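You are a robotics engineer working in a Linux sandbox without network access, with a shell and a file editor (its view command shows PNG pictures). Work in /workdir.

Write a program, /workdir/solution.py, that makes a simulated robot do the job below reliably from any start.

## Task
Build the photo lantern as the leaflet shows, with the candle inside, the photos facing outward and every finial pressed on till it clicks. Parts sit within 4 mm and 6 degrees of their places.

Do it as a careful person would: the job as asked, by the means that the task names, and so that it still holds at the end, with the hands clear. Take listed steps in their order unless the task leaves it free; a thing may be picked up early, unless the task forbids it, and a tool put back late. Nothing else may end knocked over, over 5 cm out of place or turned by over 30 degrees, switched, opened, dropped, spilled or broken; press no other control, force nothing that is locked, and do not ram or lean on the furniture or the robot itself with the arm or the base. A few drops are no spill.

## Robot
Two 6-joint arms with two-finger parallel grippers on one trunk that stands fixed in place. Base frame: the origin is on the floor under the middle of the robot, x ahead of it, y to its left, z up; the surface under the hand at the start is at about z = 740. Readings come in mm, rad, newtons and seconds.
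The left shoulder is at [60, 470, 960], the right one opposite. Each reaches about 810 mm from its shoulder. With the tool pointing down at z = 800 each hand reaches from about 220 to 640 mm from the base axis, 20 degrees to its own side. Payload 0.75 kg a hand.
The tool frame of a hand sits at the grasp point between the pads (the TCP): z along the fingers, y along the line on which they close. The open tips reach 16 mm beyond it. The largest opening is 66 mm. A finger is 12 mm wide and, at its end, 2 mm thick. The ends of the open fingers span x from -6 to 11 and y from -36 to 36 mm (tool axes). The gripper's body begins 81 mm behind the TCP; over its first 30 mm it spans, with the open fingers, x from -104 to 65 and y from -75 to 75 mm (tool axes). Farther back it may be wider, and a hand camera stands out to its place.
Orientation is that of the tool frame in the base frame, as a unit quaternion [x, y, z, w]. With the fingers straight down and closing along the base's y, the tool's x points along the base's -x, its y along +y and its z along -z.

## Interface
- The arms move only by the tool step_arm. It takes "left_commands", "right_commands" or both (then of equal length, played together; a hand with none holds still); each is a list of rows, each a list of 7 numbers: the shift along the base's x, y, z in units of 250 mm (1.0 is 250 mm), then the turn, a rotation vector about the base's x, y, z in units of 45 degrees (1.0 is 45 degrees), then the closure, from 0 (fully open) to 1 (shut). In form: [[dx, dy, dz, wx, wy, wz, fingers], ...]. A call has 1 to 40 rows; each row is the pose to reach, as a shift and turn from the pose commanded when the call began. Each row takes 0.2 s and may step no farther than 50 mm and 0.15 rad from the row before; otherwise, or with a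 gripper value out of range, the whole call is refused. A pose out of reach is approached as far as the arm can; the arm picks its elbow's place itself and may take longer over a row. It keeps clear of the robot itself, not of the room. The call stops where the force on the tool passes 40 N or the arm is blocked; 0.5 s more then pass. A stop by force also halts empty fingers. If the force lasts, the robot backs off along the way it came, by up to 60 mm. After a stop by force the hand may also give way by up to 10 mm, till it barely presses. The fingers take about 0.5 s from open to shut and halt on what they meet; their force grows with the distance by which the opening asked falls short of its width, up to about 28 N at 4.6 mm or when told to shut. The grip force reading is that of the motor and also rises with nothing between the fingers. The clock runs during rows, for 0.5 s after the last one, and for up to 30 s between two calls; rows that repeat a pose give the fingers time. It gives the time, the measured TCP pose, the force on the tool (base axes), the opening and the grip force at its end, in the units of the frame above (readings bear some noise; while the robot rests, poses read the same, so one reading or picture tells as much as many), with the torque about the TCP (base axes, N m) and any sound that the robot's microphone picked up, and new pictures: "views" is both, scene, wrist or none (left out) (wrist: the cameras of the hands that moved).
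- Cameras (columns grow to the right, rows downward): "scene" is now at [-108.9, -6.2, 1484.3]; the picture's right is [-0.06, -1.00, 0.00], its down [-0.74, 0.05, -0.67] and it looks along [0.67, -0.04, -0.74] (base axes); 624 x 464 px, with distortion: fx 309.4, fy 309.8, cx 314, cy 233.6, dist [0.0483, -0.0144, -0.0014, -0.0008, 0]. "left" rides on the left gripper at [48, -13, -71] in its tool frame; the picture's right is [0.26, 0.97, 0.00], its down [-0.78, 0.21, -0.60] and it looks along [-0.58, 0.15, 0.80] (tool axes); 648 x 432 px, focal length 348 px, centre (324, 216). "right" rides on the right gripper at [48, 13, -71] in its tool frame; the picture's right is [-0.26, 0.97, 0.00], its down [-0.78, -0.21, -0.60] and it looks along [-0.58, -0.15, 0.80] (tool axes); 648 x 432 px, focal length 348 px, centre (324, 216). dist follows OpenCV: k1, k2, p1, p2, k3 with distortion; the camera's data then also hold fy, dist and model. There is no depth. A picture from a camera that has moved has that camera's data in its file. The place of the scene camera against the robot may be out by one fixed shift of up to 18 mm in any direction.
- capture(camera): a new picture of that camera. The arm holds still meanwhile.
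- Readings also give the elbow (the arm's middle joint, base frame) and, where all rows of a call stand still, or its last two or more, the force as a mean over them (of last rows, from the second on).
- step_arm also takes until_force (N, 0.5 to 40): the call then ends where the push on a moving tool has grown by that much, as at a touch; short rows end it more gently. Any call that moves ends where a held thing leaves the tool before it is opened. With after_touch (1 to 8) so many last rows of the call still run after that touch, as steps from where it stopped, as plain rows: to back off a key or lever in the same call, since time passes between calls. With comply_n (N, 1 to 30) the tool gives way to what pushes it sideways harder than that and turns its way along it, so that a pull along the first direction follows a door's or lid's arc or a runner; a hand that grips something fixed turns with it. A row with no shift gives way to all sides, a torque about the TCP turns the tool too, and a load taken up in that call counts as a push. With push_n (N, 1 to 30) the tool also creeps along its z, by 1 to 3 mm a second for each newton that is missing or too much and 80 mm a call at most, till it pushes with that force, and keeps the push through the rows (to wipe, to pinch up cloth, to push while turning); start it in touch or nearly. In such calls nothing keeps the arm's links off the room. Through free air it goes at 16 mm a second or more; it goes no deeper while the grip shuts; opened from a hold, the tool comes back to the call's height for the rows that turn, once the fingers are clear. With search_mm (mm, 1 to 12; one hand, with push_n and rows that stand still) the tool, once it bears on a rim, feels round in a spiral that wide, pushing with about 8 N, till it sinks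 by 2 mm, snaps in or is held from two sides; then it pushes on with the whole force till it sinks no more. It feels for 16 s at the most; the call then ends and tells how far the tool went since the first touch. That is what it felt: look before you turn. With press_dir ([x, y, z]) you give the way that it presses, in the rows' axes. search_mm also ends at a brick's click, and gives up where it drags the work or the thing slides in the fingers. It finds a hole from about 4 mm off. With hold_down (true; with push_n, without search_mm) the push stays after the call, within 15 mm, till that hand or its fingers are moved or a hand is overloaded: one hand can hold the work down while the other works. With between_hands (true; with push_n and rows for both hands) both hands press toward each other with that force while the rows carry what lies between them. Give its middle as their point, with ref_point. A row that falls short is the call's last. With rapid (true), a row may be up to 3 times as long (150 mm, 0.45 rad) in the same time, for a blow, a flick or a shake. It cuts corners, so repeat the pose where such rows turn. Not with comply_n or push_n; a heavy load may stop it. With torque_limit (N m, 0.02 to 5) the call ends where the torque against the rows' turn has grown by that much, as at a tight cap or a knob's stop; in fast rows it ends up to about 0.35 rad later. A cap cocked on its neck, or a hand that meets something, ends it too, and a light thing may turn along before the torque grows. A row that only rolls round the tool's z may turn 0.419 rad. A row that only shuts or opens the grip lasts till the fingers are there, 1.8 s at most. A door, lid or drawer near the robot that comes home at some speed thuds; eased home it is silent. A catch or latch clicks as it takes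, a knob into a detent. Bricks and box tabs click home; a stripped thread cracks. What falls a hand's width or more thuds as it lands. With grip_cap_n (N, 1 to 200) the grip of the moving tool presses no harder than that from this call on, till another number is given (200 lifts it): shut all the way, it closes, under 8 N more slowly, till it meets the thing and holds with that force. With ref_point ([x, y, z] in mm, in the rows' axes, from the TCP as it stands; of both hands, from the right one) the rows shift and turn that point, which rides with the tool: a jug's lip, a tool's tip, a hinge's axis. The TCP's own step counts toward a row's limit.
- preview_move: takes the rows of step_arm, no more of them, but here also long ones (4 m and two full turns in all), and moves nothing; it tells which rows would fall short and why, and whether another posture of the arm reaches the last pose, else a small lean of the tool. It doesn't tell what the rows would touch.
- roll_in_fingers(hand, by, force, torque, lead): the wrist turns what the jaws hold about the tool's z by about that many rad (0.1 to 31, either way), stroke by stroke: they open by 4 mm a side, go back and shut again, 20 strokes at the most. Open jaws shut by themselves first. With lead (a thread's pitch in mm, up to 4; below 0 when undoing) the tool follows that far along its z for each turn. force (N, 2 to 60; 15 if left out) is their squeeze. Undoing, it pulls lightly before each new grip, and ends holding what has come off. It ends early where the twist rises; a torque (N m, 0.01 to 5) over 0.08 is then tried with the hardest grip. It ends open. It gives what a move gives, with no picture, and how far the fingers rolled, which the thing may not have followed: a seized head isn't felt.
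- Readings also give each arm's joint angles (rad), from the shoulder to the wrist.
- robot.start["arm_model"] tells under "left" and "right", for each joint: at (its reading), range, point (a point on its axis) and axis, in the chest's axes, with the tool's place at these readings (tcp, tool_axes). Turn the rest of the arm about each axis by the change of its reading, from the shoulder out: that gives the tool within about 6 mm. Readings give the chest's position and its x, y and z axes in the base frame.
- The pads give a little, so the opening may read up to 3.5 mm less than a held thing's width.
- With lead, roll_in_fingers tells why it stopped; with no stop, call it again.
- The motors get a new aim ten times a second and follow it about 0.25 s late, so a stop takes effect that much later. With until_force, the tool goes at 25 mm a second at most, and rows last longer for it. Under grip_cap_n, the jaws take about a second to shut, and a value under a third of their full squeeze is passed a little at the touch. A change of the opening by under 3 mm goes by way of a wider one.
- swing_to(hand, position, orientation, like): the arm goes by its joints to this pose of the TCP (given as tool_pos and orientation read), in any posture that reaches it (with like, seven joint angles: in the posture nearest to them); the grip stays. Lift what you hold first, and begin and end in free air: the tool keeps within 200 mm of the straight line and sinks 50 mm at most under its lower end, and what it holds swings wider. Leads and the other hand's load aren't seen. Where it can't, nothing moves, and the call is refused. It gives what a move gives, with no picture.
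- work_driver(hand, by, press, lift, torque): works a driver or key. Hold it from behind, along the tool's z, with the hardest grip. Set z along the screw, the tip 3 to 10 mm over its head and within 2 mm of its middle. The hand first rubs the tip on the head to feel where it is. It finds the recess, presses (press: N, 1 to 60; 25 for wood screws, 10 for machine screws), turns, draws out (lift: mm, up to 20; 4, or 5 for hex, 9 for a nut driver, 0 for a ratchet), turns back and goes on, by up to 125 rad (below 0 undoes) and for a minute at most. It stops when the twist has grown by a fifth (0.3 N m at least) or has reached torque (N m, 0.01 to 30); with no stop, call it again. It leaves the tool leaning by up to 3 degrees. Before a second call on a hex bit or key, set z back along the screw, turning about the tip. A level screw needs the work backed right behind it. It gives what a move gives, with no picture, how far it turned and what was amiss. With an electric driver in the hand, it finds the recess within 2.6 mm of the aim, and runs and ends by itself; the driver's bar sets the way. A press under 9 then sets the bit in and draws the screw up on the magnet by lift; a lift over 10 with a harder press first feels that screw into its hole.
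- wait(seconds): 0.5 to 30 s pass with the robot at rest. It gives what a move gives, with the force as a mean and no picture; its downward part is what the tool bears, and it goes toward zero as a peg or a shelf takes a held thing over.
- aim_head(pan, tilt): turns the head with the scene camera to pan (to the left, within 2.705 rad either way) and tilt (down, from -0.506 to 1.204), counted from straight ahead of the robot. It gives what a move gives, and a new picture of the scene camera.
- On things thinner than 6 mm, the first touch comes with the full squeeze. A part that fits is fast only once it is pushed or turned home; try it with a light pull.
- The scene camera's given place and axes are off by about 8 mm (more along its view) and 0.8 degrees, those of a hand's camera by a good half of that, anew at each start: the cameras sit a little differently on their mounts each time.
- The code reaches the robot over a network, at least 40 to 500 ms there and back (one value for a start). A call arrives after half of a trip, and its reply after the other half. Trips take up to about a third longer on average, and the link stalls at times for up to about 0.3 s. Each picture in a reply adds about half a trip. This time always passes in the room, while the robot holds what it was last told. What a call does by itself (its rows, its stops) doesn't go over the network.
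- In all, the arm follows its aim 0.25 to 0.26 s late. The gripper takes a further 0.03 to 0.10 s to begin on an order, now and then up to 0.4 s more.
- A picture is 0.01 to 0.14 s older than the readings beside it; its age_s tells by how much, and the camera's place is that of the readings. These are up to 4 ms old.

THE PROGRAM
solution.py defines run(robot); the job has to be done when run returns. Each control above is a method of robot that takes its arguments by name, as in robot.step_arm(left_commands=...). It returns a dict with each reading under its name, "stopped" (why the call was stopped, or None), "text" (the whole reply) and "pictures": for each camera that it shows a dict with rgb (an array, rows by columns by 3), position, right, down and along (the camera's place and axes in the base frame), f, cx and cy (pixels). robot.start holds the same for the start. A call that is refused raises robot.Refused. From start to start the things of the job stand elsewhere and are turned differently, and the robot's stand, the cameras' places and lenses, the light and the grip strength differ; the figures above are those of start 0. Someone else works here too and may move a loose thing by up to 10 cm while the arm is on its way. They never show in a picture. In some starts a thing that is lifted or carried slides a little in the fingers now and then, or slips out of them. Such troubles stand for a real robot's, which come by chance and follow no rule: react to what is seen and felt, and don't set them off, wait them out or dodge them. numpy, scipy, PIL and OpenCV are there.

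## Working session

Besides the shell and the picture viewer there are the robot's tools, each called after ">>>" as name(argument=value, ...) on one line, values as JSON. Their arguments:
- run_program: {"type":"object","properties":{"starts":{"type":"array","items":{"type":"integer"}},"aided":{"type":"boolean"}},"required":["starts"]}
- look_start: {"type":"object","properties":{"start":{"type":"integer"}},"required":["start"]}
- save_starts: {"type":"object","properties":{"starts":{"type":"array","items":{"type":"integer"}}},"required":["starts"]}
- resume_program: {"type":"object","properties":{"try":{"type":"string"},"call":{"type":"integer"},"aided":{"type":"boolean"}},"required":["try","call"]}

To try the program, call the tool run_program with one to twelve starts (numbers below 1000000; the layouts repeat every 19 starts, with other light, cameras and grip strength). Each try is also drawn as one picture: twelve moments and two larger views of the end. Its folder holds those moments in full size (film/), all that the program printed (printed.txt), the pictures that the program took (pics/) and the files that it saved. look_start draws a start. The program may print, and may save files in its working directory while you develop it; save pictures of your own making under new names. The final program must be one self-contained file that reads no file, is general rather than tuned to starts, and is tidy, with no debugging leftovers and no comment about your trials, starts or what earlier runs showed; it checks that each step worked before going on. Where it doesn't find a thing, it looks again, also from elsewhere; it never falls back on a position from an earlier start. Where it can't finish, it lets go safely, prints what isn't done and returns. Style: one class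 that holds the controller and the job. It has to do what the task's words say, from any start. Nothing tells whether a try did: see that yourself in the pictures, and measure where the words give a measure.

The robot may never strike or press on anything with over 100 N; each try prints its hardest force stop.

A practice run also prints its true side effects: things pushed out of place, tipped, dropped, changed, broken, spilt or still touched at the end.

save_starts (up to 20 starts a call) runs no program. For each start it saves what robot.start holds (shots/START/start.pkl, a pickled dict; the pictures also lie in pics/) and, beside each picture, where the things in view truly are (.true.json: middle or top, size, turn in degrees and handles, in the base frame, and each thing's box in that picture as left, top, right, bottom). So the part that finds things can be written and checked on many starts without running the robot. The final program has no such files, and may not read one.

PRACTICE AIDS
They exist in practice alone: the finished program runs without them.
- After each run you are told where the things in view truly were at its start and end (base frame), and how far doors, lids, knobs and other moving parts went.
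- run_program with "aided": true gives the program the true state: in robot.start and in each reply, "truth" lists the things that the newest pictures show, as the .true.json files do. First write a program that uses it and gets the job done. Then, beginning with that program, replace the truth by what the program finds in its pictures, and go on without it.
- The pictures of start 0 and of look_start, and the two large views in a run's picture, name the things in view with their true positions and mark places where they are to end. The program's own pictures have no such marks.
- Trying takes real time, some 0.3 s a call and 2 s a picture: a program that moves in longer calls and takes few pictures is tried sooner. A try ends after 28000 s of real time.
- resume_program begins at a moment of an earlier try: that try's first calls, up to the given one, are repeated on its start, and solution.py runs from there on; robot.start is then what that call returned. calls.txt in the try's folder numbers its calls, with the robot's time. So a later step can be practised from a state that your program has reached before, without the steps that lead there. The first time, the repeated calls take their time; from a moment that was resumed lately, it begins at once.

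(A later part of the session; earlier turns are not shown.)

```bash
cd /workdir && ls src dev tmp | head -100 && wc -l src/* && cat mk.sh
```

```text
dev:
base.py
collect.py
kin.py
metro.py
mont.py
trace.py
x2.py

src:
10_geometry.py
20_parts.py
30_vision.py
40_control.py
50_looking.py
60_job.py
90_main.py

tmp:
Dleft.pkl
Dright.pkl
a.png
anch.pkl
anch.py
b.png
bias.py
c1.py
cal.pkl
cal.py
col.py
cr.py
dims.py
dims2.py
dims3.py
dims4.py
ds.py
e1.py
e2.py
e3.py
e4.py
e5.py
e6.py
ed1.py
f1.py
f2.py
fing.py
fing2.py
k.py
k1.py
k2.py
l1.py
l2.py
l3.py
lay.py
leaf.py
leaf2.py
load.py
m1.py
m1.txt
m2.py
m2.txt
m3.py
m4.py
m5.py
mall.sh
mock.py
mock0.txt
mock1.txt
mock10.txt
mock11.txt
mock12.txt
mock13.txt
mock14.txt
mock15.txt
mock16.txt
mock17.txt
mock18.txt
mock2.txt
mock3.txt
mock4.txt
mock5.txt
mock6.txt
mock7.txt
mock8.txt
mock9.txt
mod.py
mod2.py
ov.py
ov0.png
ov1.png
ov2.png
ov3.png
p1.py
p2.py
p3.py
p4.py
rec.py
rp.py
s1.py
s2.py
   167 src/10_geometry.py
   117 src/20_parts.py
   413 src/30_vision.py
   344 src/40_control.py
   263 src/50_looking.py
   614 src/60_job.py
     4 src/90_main.py
  1922 total
#!/bin/bash
cd /workdir; cat src/*.py > solution.py; for f in "$@"; do cat dev/$f.py >> solution.py; done; python3 -m py_compile solution.py && wc -l solution.py
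```

```bash
cd /workdir && cat src/50_looking*
```

```text
    # ------------------------------------------------------------ keeping track of the parts

    def family(self, part):
        return [part] + [other for other in self.parts if other.holder is part]

    def is_home(self, part):
        return part.holder is self.base and part.seat is part.goal

    def expected(self, part):
        """Where a part should be: upright on the table, or in its seat."""
        return levelled(part.pose, TABLE) if part.holder is None else self.expected(part.holder) @ part.seat

    def settle(self, part, pose, seen_by=None):
        """Notes where a part is; what sits in it goes along, and so does the lantern under its seated top."""
        if part is self.top and self.is_home(part):
            self.settle(self.base, pose @ inverse(TOP_SEAT))
        part.pose, part.seen_by = pose, seen_by
        for other in self.family(part)[1:]:
            other.pose = pose @ other.seat

    def note_seat(self, part, pose, home):
        """Notes that a part sits at its goal in the lantern, or else how it stands there."""
        part.seat = part.goal if home else inverse(self.base.pose) @ pose
        part.pose = self.base.pose @ part.seat

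    def visible(self, part):
        """A part's model without what is sunk into its holder."""
        if part in self.slides and part.holder is self.base:
            return shape(part.model.colour, part.model.solids[1])
        return sunk(part.model, RACK_HEIGHT - 6) if part.holder and part.seat[2, 3] < 10 else part.model

    def group(self, part):
        """The models by which a part is known, with their poses in its frame."""
        if part in (self.pillar_rack, self.slide_rack):
            return [(part.model, np.eye(4))] * 3 + [(self.visible(other), other.seat) for other in self.family(part)[1:]]
        return alone(self.visible(part))

    def blind(self, view, part, pose=None):
        """The pixels in which other things may stand before a part, if it is at a pose with all that is joined to it."""
        plate, eye = part.model.rims is not None, place(view.pose)
        floor = part.pose[2, 3] + (part.model.rims[0, 0, 2] + 1 if plate else 3)
        reach = apart(eye, place(part.pose)) + (PLATE_RADIUS if plate else 0)
        joined = [] if pose is None else self.family(part.holder or part)
        others = [solids_of(other.model, pose @ inverse(part.pose) @ other.pose if other in joined else other.pose)
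                  for other in self.parts
                  if other.pose is not None and other is not part and other is not part.holder and (plate or other.holder is not part)]
        return cover(view, [np.maximum(corners, (-np.inf, -np.inf, floor)) for solids in others for corners in solids
                            if corners[:, 2].max() > floor and apart(eye, corners.mean(0)) < reach])

    def capture(self, camera):
        reply = self.robot.capture(camera=camera)
        self.listen(reply)
        return reply["pictures"][camera]

    def snap(self, arm):
        """A view from a hand's camera."""
        picture = self.capture(arm.name)
        self.note_picture(arm, picture)
        tool = tool_of(arm)
        view = make_view(picture, tool @ true_mount(arm.name, arm.errors))
        view.hidden = cover(view, [carry(tool, finger(arm.opening, side)) for side in (1, -1)], 2 if arm.calibrated else 15)
        view.hand = arm.name
        return view

    def find(self, view, part, span):
        """Looks for a part within a span of where it should be, notes its pose and tells whether it was there."""
        guess, hidden, model = self.expected(part), self.blind(view, part), self.visible(part)
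        if model.rims is not None:
            doubt = spread([span / 3, span / 3, 1.2], [0.25, 0.25, min(span / 4, 9)])
            start = find_plate(view, model, guess, doubt, hidden).pose
            found = fit(view, model, guess, doubt, self.blind(view, part, start), start, (3, 2, 1.5))
            there = is_sure(found)
        else:
            group, rack = self.group(part), part in (self.pillar_rack, self.slide_rack)
            for step in (6.0, 2.0)[span < 12:]:
                turns = np.arange(-3, 4) * step / 3 * DEG if rack else (0.0,)
                guess = best_match(view, group, poses_around(guess, span, step, turns), hidden, step + 1)[0]
                span = 6
            if rack:
                hidden = cover(view, [corners for other, seat in group[3:] for corners in solids_of(other, guess @ seat)], 4) | hidden
            leans = (2.0, 0.3, 1.0) if part in self.slides else (0.6, 0.6, 0.01) if part in self.pillars else (0.1, 0.1, 2.0 if rack else 0.01)
            found = fit(view, model, guess, spread([3, 3, 1], leans, guess), hidden)
            there = found.share > 0.5 and found.count >= 12
        if there:
            self.settle(part, found.pose, view.hand)
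        return there

    def see_held(self, arm, *views):
        """Measures how a part lies between the pads, where it can slide, swivel and tip a little."""
        part, tool, grip = arm.held, tool_of(arm), shift(PAD_MIDDLE, 0, arm.held.grip.reach)
        guess, rocks = tool @ part.grasp, (-3, -1.5, 0, 1.5, 3) if part.grip.rock > 1 else (0,)
        doubt = spread([2, 0.5, 2], [part.grip.rock, 2, 0.6], guess, place(guess) - place(tool @ grip))
        found = fit_all(views, part.model, guess, doubt)
        if found.share < 0.8:
            turns = [turn(guess[:3, :3] @ (rock * DEG, swivel * DEG, 0)) @ tool @ grip for rock in rocks for swivel in np.arange(-15, 16, 1.5)]
            spots = carry(tool @ grip, [(x, 0, z) for x in np.arange(-8, 9, 2.0) for z in np.arange(-6, 19, 2.0)])
            slips = poses_at(spots, turns) @ inverse(grip) @ part.grasp
            start = slips[sum(match(view, alone(part.model), slips, None, 3) for view in views).argmax()]
            found = max(found, fit_all(views, part.model, start, doubt), key=lambda found: found.share)
        if found.share > 0.5:
            part.pose, part.grasp = found.pose, inverse(tool) @ found.pose
        return found.share > 0.5

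    def see_foot(self, arm, view):
        """Measures where the held pillar's foot is; it mirrors what lies round it, so only its edge tells."""
        pillar, tool = arm.held, tool_of(arm)
        if np.isnan(sample(view.light, project(view, place(pillar.pose) + 7 * tool[:3, 0]))):
            return True
        pivot = shift(carry(pillar.pose, PILLAR_SHOULDER * UP))
        starts = [pivot @ turn(tool[:3, 1] * angle) @ inverse(pivot) @ pillar.pose for angle in np.arange(-5, 5.1, 0.2) * DEG]
        start = max(starts, key=lambda pose: contrast(view, PILLAR, pose, 2))
        found = fit(view, PILLAR, start, spread([0.5, 0.5, 2], [0.6, 2, 0.6], tool), reaches=(3, 2, 1.5, 1.5))
        pillar.pose, pillar.grasp = found.pose, inverse(tool) @ found.pose
        return found.share > 0.6 and found.agree[found.points[:, 2] < 2].mean() > 0.7

    def note_found(self, part, found, least):
        """Takes the best candidate that a part can be, if its place isn't known or is far from there."""
        racks = [rack for rack in (self.pillar_rack, self.slide_rack) if rack is not part and rack.pose is not None]
        poses = [pose for pose, score in found if score > least and all(apart(place(pose), place(rack.pose)) > 45 for rack in racks)
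                 and (part.pose is None or apart(place(pose), place(part.pose)) < 140)]
        if poses and part.grasp is None:
            if part.pose is None:
                self.settle(part, poses[0])
            elif apart(place(part.pose), place(poses[0])) > 25:
                self.settle(part, nearest(turned_alike(part, poses[0]), part.pose))

    def spot_small_parts(self, view):
        loose = [part for part in (self.candle, *self.finials) if part.holder is None and part.grasp is None]
        if self.candle in loose:
            self.note_found(self.candle, candidates(view, self.mat, alone(CANDLE), (0.0,), 1, 40, cover(view, self.solids(loose), 0)), 0.25)
        flame = [] if self.candle.pose is None else [carry(self.candle.pose, lathe([(12, 40), (12, CANDLE_LENGTH + 4)]))]
        hidden = cover(view, self.solids([part for part in loose if part is not self.candle]) + flame, 0)
        self.note_finials([pose for pose, score in candidates(view, self.mat, alone(FINIAL), (0.0,), 7, 25, hidden)
                           if score > 0.3 and all(apart(place(pose), spot) > 15 for spot in self.empty_spots)])

    def survey(self):
        """Finds with the head's camera where the things stand that aren't known or have been moved."""
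        for arm in self.arms:
            self.park(arm)
        if self.mat is None:
            self.robot.aim_head(pan=0.0, tilt=0.85)
        picture = self.capture("scene")
        view = make_view(picture, shift(self.scene_shift) @ given_pose(picture))
        self.mat = mat_outline(view)
        self.note_found(self.leaflet, candidates(view, self.mat, alone(LEAFLET), np.arange(-25, 26, 5) * DEG, 1, 60), 0.15)
        for rack in (self.pillar_rack, self.slide_rack):
            if len(self.family(rack)) > 1:
                self.note_found(rack, candidates(view, self.mat, self.group(rack), np.arange(-135, -44, 6) * DEG, 3, 150), 0.11)
        turns = np.arange(0, 60, 10) * DEG
        if self.top.holder:
            self.note_found(self.base, candidates(view, self.mat, [(brim(TOP), TOP_SEAT)], turns, 1, 150), 0.3)
        else:
            plates = [entry for entry in candidates(view, self.mat, alone(brim(BASE)), turns, 2, 150) if entry[1] > 0.25]
            plates.sort(key=lambda entry: -is_thick(view, entry[0]))
            self.note_found(self.base, plates[:1], 0.25)
            self.note_found(self.top, [best_match(view, alone(brim(TOP)), poses_around(pose, 30, 3), None, 1.2) for pose, _ in plates[1:]], 0.25)
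        self.spot_small_parts(view)
        for slide in self.slides:
            if slide.model is ANY_SLIDE and slide.pose is not None:
                spots = project(view, carry(slide.pose, filled((-20, 20), (0, 0), (102, 122), 4)))
                slide.model = SLIDES[max(SLIDES, key=lambda colour: sample(likeness(view, colour), spots, 0).mean())]

    def search(self, part):
        """Looks for a small part that the head can't see, with the hands' cameras from all over the table."""
        for x, y in product((600, 400), (330, -330, 110, -110, 550, -550)):
            arm, point = self.left if y > 0 else self.right, np.array([x, y, TABLE])
            poses = self.viewpoints(arm, self.leaflet, (330, 380), (0, 10, 20), (0, 25, -25), point=point)
            if poses and part.pose is None:
                self.make_way(arm)
                self.travel(arm, poses[0])
                self.spot_small_parts(self.snap(arm))
        if part.pose is None:
            raise RuntimeError(f"the {part.name} is nowhere to be seen")

    def note_finials(self, poses):
        """Gives each finial seen anew to one whose place isn't known, or else to the nearest one that wasn't seen."""
        spare = [part for part in self.finials if part.holder is None and part.grasp is None]
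        new = []
        for pose in poses:
            same = [part for part in self.finials if part.pose is not None and apart(place(part.pose), place(pose)) < 22]
            spare = [part for part in spare if part not in same[:1]]
            new += [] if same else [pose]
        for pose in new[:len(spare)]:
            part = min(spare, key=lambda part: 120 if part.pose is None else apart(place(part.pose), place(pose)))
            spare.remove(part)
            self.settle(part, pose)

    def locate(self, arm, part):
        """Finds a part with a hand's camera, from elsewhere if need be; a small one that isn't there counts as lost."""
        self.make_way(arm)
        small = part in (self.candle, *self.finials)
        near = 170 if small else 215 if part.model.rims is not None else 250
        poses = self.viewpoints(arm, part, near + np.array([0, 40, 80, 130]), (5, -8, 15, 25, 35), (0, 25, -25, 50, -50))
        if not arm.held:
            self.set_fingers(arm, OPENING)
        for _ in range(2):
            if not poses:
                break
            self.travel(arm, poses[0])
            view = self.snap(arm)
            if self.find(view, part, 36) or self.find(view, part, 110):
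                return
            poses = [pose for pose in poses if np.linalg.norm(gap(pose, poses[0])[3:]) > 20 * DEG]
        if small:
            self.empty_spots.append(place(part.pose))
            part.pose = None
        raise RuntimeError(f"the {part.name} is not where it was")

    def inspect(self, arm, part):
        """Sees how a part stands at its goal, from where the hand is or from elsewhere; returns by how much it is too high."""
        model, plate = self.visible(part), self.top if part in (*self.slides, *self.finials) else self.base
        for look in range(3):
            if look:
                poses = self.viewpoints(arm, part, (150, 190, 230), (20, 10, 30, 40), (25 * (-1) ** look, 0), margin=16)
                self.travel(arm, poses[0] if poses else raised(tool_of(arm), 30))
            view = self.snap(arm)
            self.find(view, plate, 6)
            guess, hidden = self.base.pose @ part.goal, self.blind(view, part)
            for sway, leans in ((0.5, [0.0]), (4.0, [0.0, 4 * DEG, 8 * DEG]))[:1 + (look > 0)]:
                spots = poses_around(guess, 2 * sway, 2, lifts=np.arange(-2, 18, 1.5))[:, :3, 3]
                attitudes = [turn(level(k * SIXTH) * angle) @ guess for angle in leans for k in range(6 if angle else 1)]
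                start = best_match(view, alone(model), poses_at(spots, attitudes), hidden, 3)[0]
                found = fit(view, model, guess, spread([sway, sway, 6], 1.4 * sway), hidden, start)
                if found.share > 0.65 and found.count >= 15:
                    miss = gap(guess, found.pose)
                    self.note_seat(part, found.pose, np.hypot(*miss[:2]) < 3 and miss[2] < 2.8 and np.hypot(*miss[3:5]) < 4 * DEG)
                    return miss[2]
        part.holder, part.pose = None, levelled(part.pose, TABLE)
        raise RuntimeError(f"the {part.name} is not seen in its place")

    def learn_arm(self, arm, plate, count):
        """Looks at a plate from several postures, to learn how the arm and its camera truly stand."""
        poses = self.viewpoints(arm, plate, (215, 255), (5, -10, 18, 30), (0, 35, -35, 60, -60), (0, 70, -70), 30)
        if len(poses) < 2 * count:
            return
        self.make_way(arm)
        self.set_fingers(arm, OPENING)
        options, taken = [joints_for(arm, pose) for pose in poses], [s.joints for s in self.sightings if s.hand == arm.name]
        for _ in range(count):
            novelty = [min([np.linalg.norm((joints - other) * (1, 1, 0.5, 1.5, 1.5, 0.7)) for other in taken] + [2])
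                       - 0.5 * rank / len(options) - 0.4 * abs(joints[3]) for rank, joints in enumerate(options)]
            self.travel(arm, tool_of(arm, options.pop(int(np.argmax(novelty)))))
            taken.append(arm.joints)
            self.sight(arm, plate)
        arm.calibrated = sum(s.hand == arm.name for s in self.sightings) >= 4

    def sight(self, arm, plate):
        """Adds a plate's pose in one picture to what is known about an arm's errors."""
        view, own = self.snap(arm), sum(s.hand == arm.name for s in self.sightings)
        guess = self.expected(plate)
        doubt = spread([28, 28, 20], [6, 6, 9]) if own == 0 or not plate.seen_by else spread([14, 14, 10], [3, 3, 4])
        found = find_plate(view, plate.model, guess, doubt, self.blind(view, plate))
        if found.share < 0.55 or found.count < 150:
            return
        if own > 2 and apart(place(found.pose), place(guess)) > 12:
            plate.spot += 1
        self.sightings.append(SimpleNamespace(hand=arm.name, joints=arm.joints, plate=inverse(view.pose) @ found.pose,
                                              doubt=found.doubt, spot=(plate.name, plate.spot), height=TABLE))
        errors = calibrate(self.sightings, {other.name: other.errors for other in self.arms})[0]
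        for other in self.arms:
            other.errors = errors[other.name]
        self.settle(plate, levelled(tool_of(arm) @ true_mount(arm.name, arm.errors) @ self.sightings[-1].plate, TABLE), arm.name)
```

```bash
cd /workdir && cat src/60_job*  | sed -n 1,330p
```

```text
    # ------------------------------------------------------------ handling

    def above(self, part, grasp):
        """By how much a hand must rise from a grasp to be clear of the part."""
        return max(40.0, part.model.height - carry(inverse(grasp), 16 * UP)[2] + 8)

    def take_hold(self, part, plan):
        """Looks at a part from just above and grips it."""
        arm, grip = plan.arm, plan.grip
        self.make_way(arm)
        self.set_fingers(arm, grip.opening)
        self.travel(arm, raised(plan.tool, self.above(part, plan.grasp)))
        if not self.find(self.snap(arm), part, 10):
            raise RuntimeError(f"the {part.name} is not where it was")
        goal = nearest(tool_poses(part, part.pose, plan.grasp), plan.tool)
        self.glide(arm, goal, 14)
        self.align(arm, goal, 1.8, 1.2 * DEG, 2)
        self.relax(arm)
        self.set_fingers(arm, 0)
        tool = tool_of(arm)
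        if not -4.5 < arm.opening - grip.width < 2.5:
            self.set_fingers(arm, grip.opening)
            self.glide(arm, raised(tool, self.above(part, plan.grasp)))
            raise RuntimeError(f"the fingers missed the {part.name}")
        return nudged(plan.grasp, gap(plan.grasp, inverse(tool) @ goal @ plan.grasp) * (1, 0, 1, 0, 1, 0))

    def pick(self, part, plan, lift):
        """Grips a part and lifts it along its own axis."""
        part.grasp, part.origin = self.take_hold(part, plan), (part.holder, part.pose)
        plan.arm.held, part.grip, part.end, part.holder, part.clicked = part, plan.grip, plan.end, None, False
        self.glide(plan.arm, shift(part.pose[:3, 2] * lift) @ tool_of(plan.arm), 10, GENTLY)

    def ready(self, part, grip, goal, arms=None, extra=(), lift=25.0):
        """Plans how to take a part, once the arm that is to do it has seen it."""
        for _ in range(3):
            plan = self.plan(arms or [arm for arm in self.arms if arm.calibrated], part, grip, goal, extra, lift)
            target = self.top if part.holder is self.base and self.top.holder else part.holder or part
            if plan and target.seen_by == plan.arm.name:
                return plan
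            arm = plan.arm if plan else min(arms or self.arms, key=lambda arm: apart(shoulder(arm.name), place(part.pose)))
            if not plan and target.seen_by:
                break
            self.locate(arm, target)
        return None

    def fetch(self, parts, seats, grip, arms, room, lift=35):
        """Picks up one of some parts that can be brought to one of some seats, with room to rise over it.

        One that has missed its seat comes first.
        """
        for arm in self.arms:
            if arm.held:
                return arm
        astray = [(part, part.goal) for part in self.family(self.base)[1:] if not self.is_home(part)]
        for part, seat in astray or product(parts, seats):
            plan = self.ready(part, grip, self.expected(self.base) @ seat, arms, (), room)
            if plan:
                part.goal = seat
                self.pick(part, plan, lift)
                return plan.arm
        raise RuntimeError("the next part can't be brought to its place")

    def holding_at(self, arm, pose):
        """The tool pose, nearest to the planned one, that puts the held part at a pose."""
        return nearest(tool_poses(arm.held, pose, arm.held.grasp), arm.held.end)

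    def bring(self, arm, goal, height, plate):
        """Carries the held part to where the hand's camera sees its goal, and its foot against a plain ground."""
        part, tool = arm.held, self.holding_at(arm, raised(goal, height))
        ahead, eye = -level(yaw(tool)), place(tool @ MOUNTS[arm.name]) - place(tool @ part.grasp)
        short = np.clip((eye[2] + 20) * np.tan(np.pi - lean(tool) + 14 * DEG) + eye @ ahead, 20, 130)
        effort, ground = self.judge(arm, part.grip.width, lift=0), self.ground(8)
        edges, options = carry(plate.pose, plate.model.rims[:, 0]), []
        for back, side, up in product((0, 12, 24, -12), (0, 12, -12, 24, -24), (0, 25, 60, 110)):
            pose = shift(-ahead * (short + back) + np.cross(UP, ahead) * side + up * UP) @ tool
            foot = place(pose @ part.grasp)
            plain = np.linalg.norm(edges - (foot - eye * (foot[2] - edges[0, 2]) / eye[2]), axis=1).min()
            cost = effort(pose) + max(0, 14 - plain) / 4 + np.linalg.norm([back, side, up]) / 30
            options.append((cost if headroom(ground, carry(pose @ part.grasp, bulk(part.model))) > 8 else np.inf, pose))
        poses = [pose for cost, pose in sorted(options, key=lambda option: option[0]) if cost < np.inf]
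        for _ in range(3):
            self.travel(arm, poses[0] if poses else tool)
            view = self.snap(arm)
            held = self.see_held(arm, view) and (part not in self.pillars or self.see_foot(arm, view))
            if (self.find(view, plate, 6) or self.find(view, plate, 30)) and held:
                return
            poses = [pose for pose in poses if np.linalg.norm(place(pose) - place(poses[0])) > 28]
        raise RuntimeError(f"the {plate.name} is not where it was" if held else f"the {part.name} is not seen in the fingers")

    def hover(self, arm, pose, angle):
        """Brings the held part near a pose, and to within an angle of its attitude."""
        goal = self.holding_at(arm, pose)
        rise = tool_of(arm)[2, 3] - goal[2, 3]
        if rise > 25:
            self.travel(arm, goal)
        else:
            self.glide(arm, goal, 14)
        self.align(arm, goal, 3.5, angle)

    def sink_in(self, arm, plate, depth, doubt, catch, angle, taps):
        """Brings the held part upright over its seat and feels for the way in, which begins depth above the seat.

        Taps that miss can swivel the part in the fingers, so it is measured anew after a few of them.
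        """
        part, chance = arm.held, odds(*doubt)
        for _ in range(9 // taps):
            self.bring(arm, self.expected(self.base) @ part.goal, depth + 20, plate)
            self.hover(arm, raised(levelled(self.base.pose) @ part.goal, depth + 8), angle)
            self.find(self.snap(arm), plate, 6)
            mouth = shift(carry(self.base.pose @ part.goal, depth * UP)) @ turn_z(yaw(tool_of(arm)))
            if self.feel_for(arm, place(part.grasp), mouth, chance, catch, 5, min(depth / 2, 5), taps):
                return
            self.glide(arm, raised(tool_of(arm), 15), 8, GENTLY)
        raise RuntimeError(f"the {part.name} did not go in")

    def push_home(self, arm, goal, force):
        """Moves the held part straight down to its goal, stirs it if it sticks, and presses till it clicks or up to a force."""
        part = arm.held
        end = raised(tool_of(arm), goal[2, 3] - part.pose[2, 3] - 1.5)
        self.glide(arm, end, 3, GENTLY)
        for radius in (1.5, 3.0):
            if part.pose[2, 3] - goal[2, 3] > 3.5 and not part.clicked:
                self.stir(arm, end, radius)
        for push in range(2, force + 1, 2):
            if not part.clicked:
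                self.drive(arm, [joints_for(arm, end)] * 3, -push * UP)

    def make_sure(self, arm):
        """Checks that the held pillar stands upright in its hole, so that it can be let go."""
        pillar, goal, view = arm.held, self.base.pose @ arm.held.goal, self.snap(arm)
        view.hidden = cover(view, [carry(goal, lathe([(14, 0), (14, HOLE_DEPTH + 8)]))], 0)
        if self.see_held(arm, view):
            miss = gap(goal, pillar.pose)
            if np.hypot(*miss[3:5]) > 8 * DEG or miss[2] > HOLE_DEPTH - 5:
                self.glide(arm, raised(tool_of(arm), 30), 8, GENTLY)
                raise RuntimeError(f"the {pillar.name} is not in its hole")

    def let_go(self, arm):
        """Opens the fingers on a part that stands on the table or in its seat in the lantern, and lifts them off."""
        part, lift = arm.held, self.above(arm.held, arm.held.grasp)
        self.relax(arm)
        arm.held, part.grasp = None, None
        if part.goal is not None:
            part.holder, part.seat = self.base, part.goal
        part.pose = self.expected(part)
        self.set_fingers(arm, part.grip.opening - 3)
        self.glide(arm, raised(tool_of(arm), lift), 14)

    def seat(self, arm, force):
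        """Pushes the held part home, lets go and looks; one that is in line but too high is gripped and pushed again."""
        part = arm.held
        for more in (0, 4, 8):
            self.push_home(arm, self.base.pose @ part.goal, force + more)
            if part in self.pillars:
                self.make_sure(arm)
            self.let_go(arm)
            self.inspect(arm, part)
            if self.is_home(part):
                return
            plan = self.plan([arm], part, part.grip, self.base.pose @ part.goal, lift=0)
            if more == 8 or not plan or part not in (*self.pillars, *self.finials) or apart(place(part.seat), place(part.goal)) > 4:
                raise RuntimeError(f"the {part.name} does not sit right")
            self.pick(part, plan, 0)

    def put_back(self, arm):
        """Sets the held part down where it was taken from; a threaded slide is left where it is."""
        part, (holder, pose) = arm.held, arm.held.origin
        if not self.is_threaded(part):
            self.travel(arm, self.holding_at(arm, raised(pose, 25)))
            self.push_home(arm, pose, 0)
        part.goal = None
        self.let_go(arm)
        part.holder, part.pose = holder, pose

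    def put_aside(self, part, grip, keep_out, taker=None):
        """Moves a small part to a free spot outside some solids, where the same arm or another one takes it easily."""
        plan = self.ready(part, grip, None)
        if plan is None:
            raise RuntimeError(f"the {part.name} is out of reach")
        arm, taker = plan.arm, taker or plan.arm
        solids = [footprint(corners) for corners in self.solids([part]) + keep_out]
        effort = self.judge(taker, grip.opening, [part], keep_out[:1])
        spots = [np.array([x, y, TABLE]) for x in np.arange(260, 640, 15.0) for y in np.arange(-620, 621, 15.0)]
        costs = [(2 * max(0, 75 + max(inside(corners, spot) for corners in solids)) + 4 * max(0, 35 - inside(self.mat, spot))
                  + max(abs(apart(shoulder(user.name), spot) - 420) for user in (arm, taker)) / 4
                  + apart(spot, place(part.pose)) / 20, *spot) for spot in spots]
        for _, *spot in sorted(costs)[:1200:4]:
            handy = any(self.easiest(effort, part, shift(spot), grasp_of(grip, tilt))[0] < np.inf for tilt in grip.tilts)
            plan = handy and self.plan([arm], part, grip, shift(spot), keep_out[:1])
            if plan:
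                part.goal = None
                self.pick(part, plan, 30)
                self.travel(arm, self.holding_at(arm, raised(shift(spot), 15)))
                self.push_home(arm, shift(spot), 0)
                return self.let_go(arm)
        raise RuntimeError(f"there is no room for the {part.name}")

    # ------------------------------------------------------------ the base

    def get_bearings(self):
        """Finds the parts, and learns the arms' errors on the two plates."""
        self.survey()
        missing = [part.name for part in self.parts if part.pose is None and part not in (self.candle, *self.finials)]
        if missing:
            raise RuntimeError("not found: " + ", ".join(missing))
        plates = (self.top, self.base)
        rough = [place(plate.pose) for plate in plates]
        self.learn_arm(self.left, self.top, 4)
        for arm in self.arms:
            self.learn_arm(arm, self.base, 5)
        offsets = [(place(plate.pose) - spot) * (1, 1, 0) for plate, spot in zip(plates, rough) if plate.seen_by]
        if not offsets:
            raise RuntimeError("the hands' cameras found neither plate")
        self.scene_shift += np.mean(offsets, 0)
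        self.mat += np.mean(offsets, 0)
        for part in self.parts:
            if part.pose is not None and not part.seen_by and not part.holder:
                self.settle(part, shift(np.mean(offsets, 0)) @ part.pose)
        for arm, rack in ((self.right, self.slide_rack), (self.left, self.pillar_rack)):
            if arm.calibrated:
                self.locate(arm, rack)
        self.search(self.candle)
        self.oriented = True

    def work_way(self):
        """The way along which the base can be slid to where both arms work best on it."""
        start = place(self.base.pose)
        small = [part for part in (self.candle, *self.finials) if part.pose is not None]
        large = [footprint(corners) for corners in self.solids([self.base, *small, *self.pillars, *self.slides])]

        def room(spot):
            return -max(inside(corners, spot) for corners in large)

        def way_to(spot, bend):
            via = (start + spot) / 2 + bend * np.cross(UP, spot - start)
            return np.concatenate([np.linspace(start, via, 5), np.linspace(via, spot, 5)[1:]])

        def spot_cost(spot):
            left, right = (apart(shoulder(hand), spot) for hand in SIDE)
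            return (2 * max(0, left - 555) + max(0, right - 570) + 0.05 * (left + right) + 0.6 * max(0, 160 - room(spot))
                    + 20 * max(0, 120 - room(spot)) + 20 * max(0, 75 - inside(self.mat, spot)) + 0.03 * apart(start, spot)
                    + 8 * sum(apart(place(part.pose), spot) < 160 for part in small))

        spots = sorted((np.array([x, y, TABLE]) for x in np.arange(340, 540, 8.0) for y in np.arange(-100, 220, 8.0)), key=spot_cost)
        ways = [(spot_cost(spot) + 10 * abs(bend) + 20 * max(0, min(122, room(start)) - min(map(room, way_to(spot, bend)[1:-1]))),
                 way_to(spot, bend)) for spot in spots[:250] for bend in (0, 0.15, -0.15, 0.3, -0.3)]
        return min(ways, key=lambda entry: entry[0])[1]

    def bring_base(self):
        """Slides the base to where both arms reach it, once the small parts are out of its way."""
        self.search(self.candle)
        way = self.work_way()
        lantern = LANTERN + way[-1]
        swept = np.concatenate([lathe([(PLATE_RADIUS + 8, 1)]) + spot for spot in way])
        for part, grip in [(self.candle, CANDLE_GRIP)] + [(finial, FINIAL_GRIP) for finial in self.finials]:
            if part.pose is not None and (inside(footprint(swept), place(part.pose)) > -grip.width / 2 - 8 or (
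                    apart(place(part.pose), way[-1]) < 200 and not self.plan(self.arms, part, grip, None, [lantern]))):
                self.put_aside(part, grip, [lantern, swept])
        for _ in range(3):
            if apart(place(self.base.pose), way[-1]) > 12:
                self.slide_base(way)
                way = np.linspace(place(self.expected(self.base)), way[-1], 3)
        for arm in self.arms:
            self.learn_arm(arm, self.base, 4 if arm.calibrated else 7)
            if not arm.calibrated:
                raise RuntimeError(f"the {arm.name} hand's camera did not find the base")
        self.work_spot, self.first_heading = way[-1], yaw(self.base.pose)

    def slide_base(self, way):
        """Drags the base by the fingertips, set into its recess."""
        opening, plans = 22, []
        for arm, tilt, swing in product(self.arms, (0, 8, 16, 24, 32), (0, 20, -20, 40, -40)):
            if arm.calibrated:
                effort = self.judge(arm, opening, [self.base])
                attitude = pointing(place(CANDLE_SEAT), bearing(arm.name, way[-1]) + swing * DEG, tilt * DEG) @ shift(-3, 0, -17.5)
                plans.append((max(effort(shift(spot) @ attitude) for spot in way) + tilt / 10, arm, attitude))
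        cost, arm, attitude = min(plans, key=lambda plan: plan[0])
        if cost == np.inf:
            raise RuntimeError("the base is out of reach")
        self.make_way(arm)
        self.set_fingers(arm, opening)
        self.travel(arm, raised(shift(place(self.base.pose)) @ attitude, 60))
        if not self.find(self.snap(arm), self.base, 15):
            raise RuntimeError("the base is not where it was")
        start = place(self.base.pose)
        depth = (start[2] - TABLE - 1) * UP
        self.glide(arm, raised(shift(start) @ attitude, 12), 20)
        self.glide(arm, raised(shift(start) @ attitude, -1), 4, -1.5 * UP)
        for before, spot in zip((start, way[len(way) // 2]), (way[len(way) // 2], way[-1])):
            along = (spot - before) / np.linalg.norm(spot - before)
            self.glide(arm, shift(spot + depth + 9 * along) @ attitude, 8, 3.5 * along - 1.5 * UP)
        self.glide(arm, shift(way[-1] + 3 * UP) @ attitude, 10, GENTLY)
        self.glide(arm, raised(tool_of(arm), 60), 14)
        self.base.spot += 1
        self.settle(self.base, shift(way[-1]) @ turn_z(yaw(self.base.pose)))
        self.locate(arm, self.base)

    # ------------------------------------------------------------ pillars, candle and top

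    def free_seats(self, seats, arm):
        """The seats that no part has taken, the farthest from an arm first."""
        return sorted((seat for seat in seats if not any(part.goal is seat and self.is_home(part) for part in self.parts)),
                      key=lambda seat: -apart(shoulder(arm.name), place(self.base.pose @ seat)))

    def set_pillar(self):
        """Sets the nearest pillar of the rack into the farthest free hole."""
        pillars = sorted(self.family(self.pillar_rack)[1:], key=lambda part: apart(shoulder("left"), place(part.pose)))
        arm = self.fetch(pillars, self.free_seats(PILLAR_SEATS, self.left), PILLAR_GRIP, [self.left], 45)
        self.sink_in(arm, self.base, HOLE_DEPTH, (0.7, 0.4), (1.2, 1.0), 0.8 * DEG, 1)
        self.seat(arm, 0)

    def set_candle(self):
        """Sets the candle into the recess, from a spot near an arm if it stands too far for an upright hand."""
        upright = SimpleNamespace(**{**vars(CANDLE_GRIP), "tilts": CANDLE_GRIP.tilts[:5]})
        self.search(self.candle)
        if self.candle.grasp is None and not self.ready(self.candle, upright, self.expected(self.base) @ CANDLE_SEAT):
            self.put_aside(self.candle, CANDLE_GRIP, [LANTERN + place(self.base.pose)])
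        arm = self.fetch([self.candle], [CANDLE_SEAT], upright, None, 25)
        self.sink_in(arm, self.base, RECESS_DEPTH, (0.7, 0.4), (1.0, 0.8), 1.0 * DEG, 2)
        self.seat(arm, 0)

    def set_top(self):
        """Lowers the top onto the six pins."""
        arm, pin = self.left, PILLAR_LENGTH - PILLAR_SHOULDER
        if not arm.held and not self.top.holder:
            self.locate(arm, self.base)
        self.fetch([self.top], [TOP_SEAT], KNOB_GRIP, [arm], 40)
        goal = levelled(self.base.pose) @ TOP_SEAT
        self.travel(arm, self.holding_at(arm, raised(goal, pin + 20)))
```

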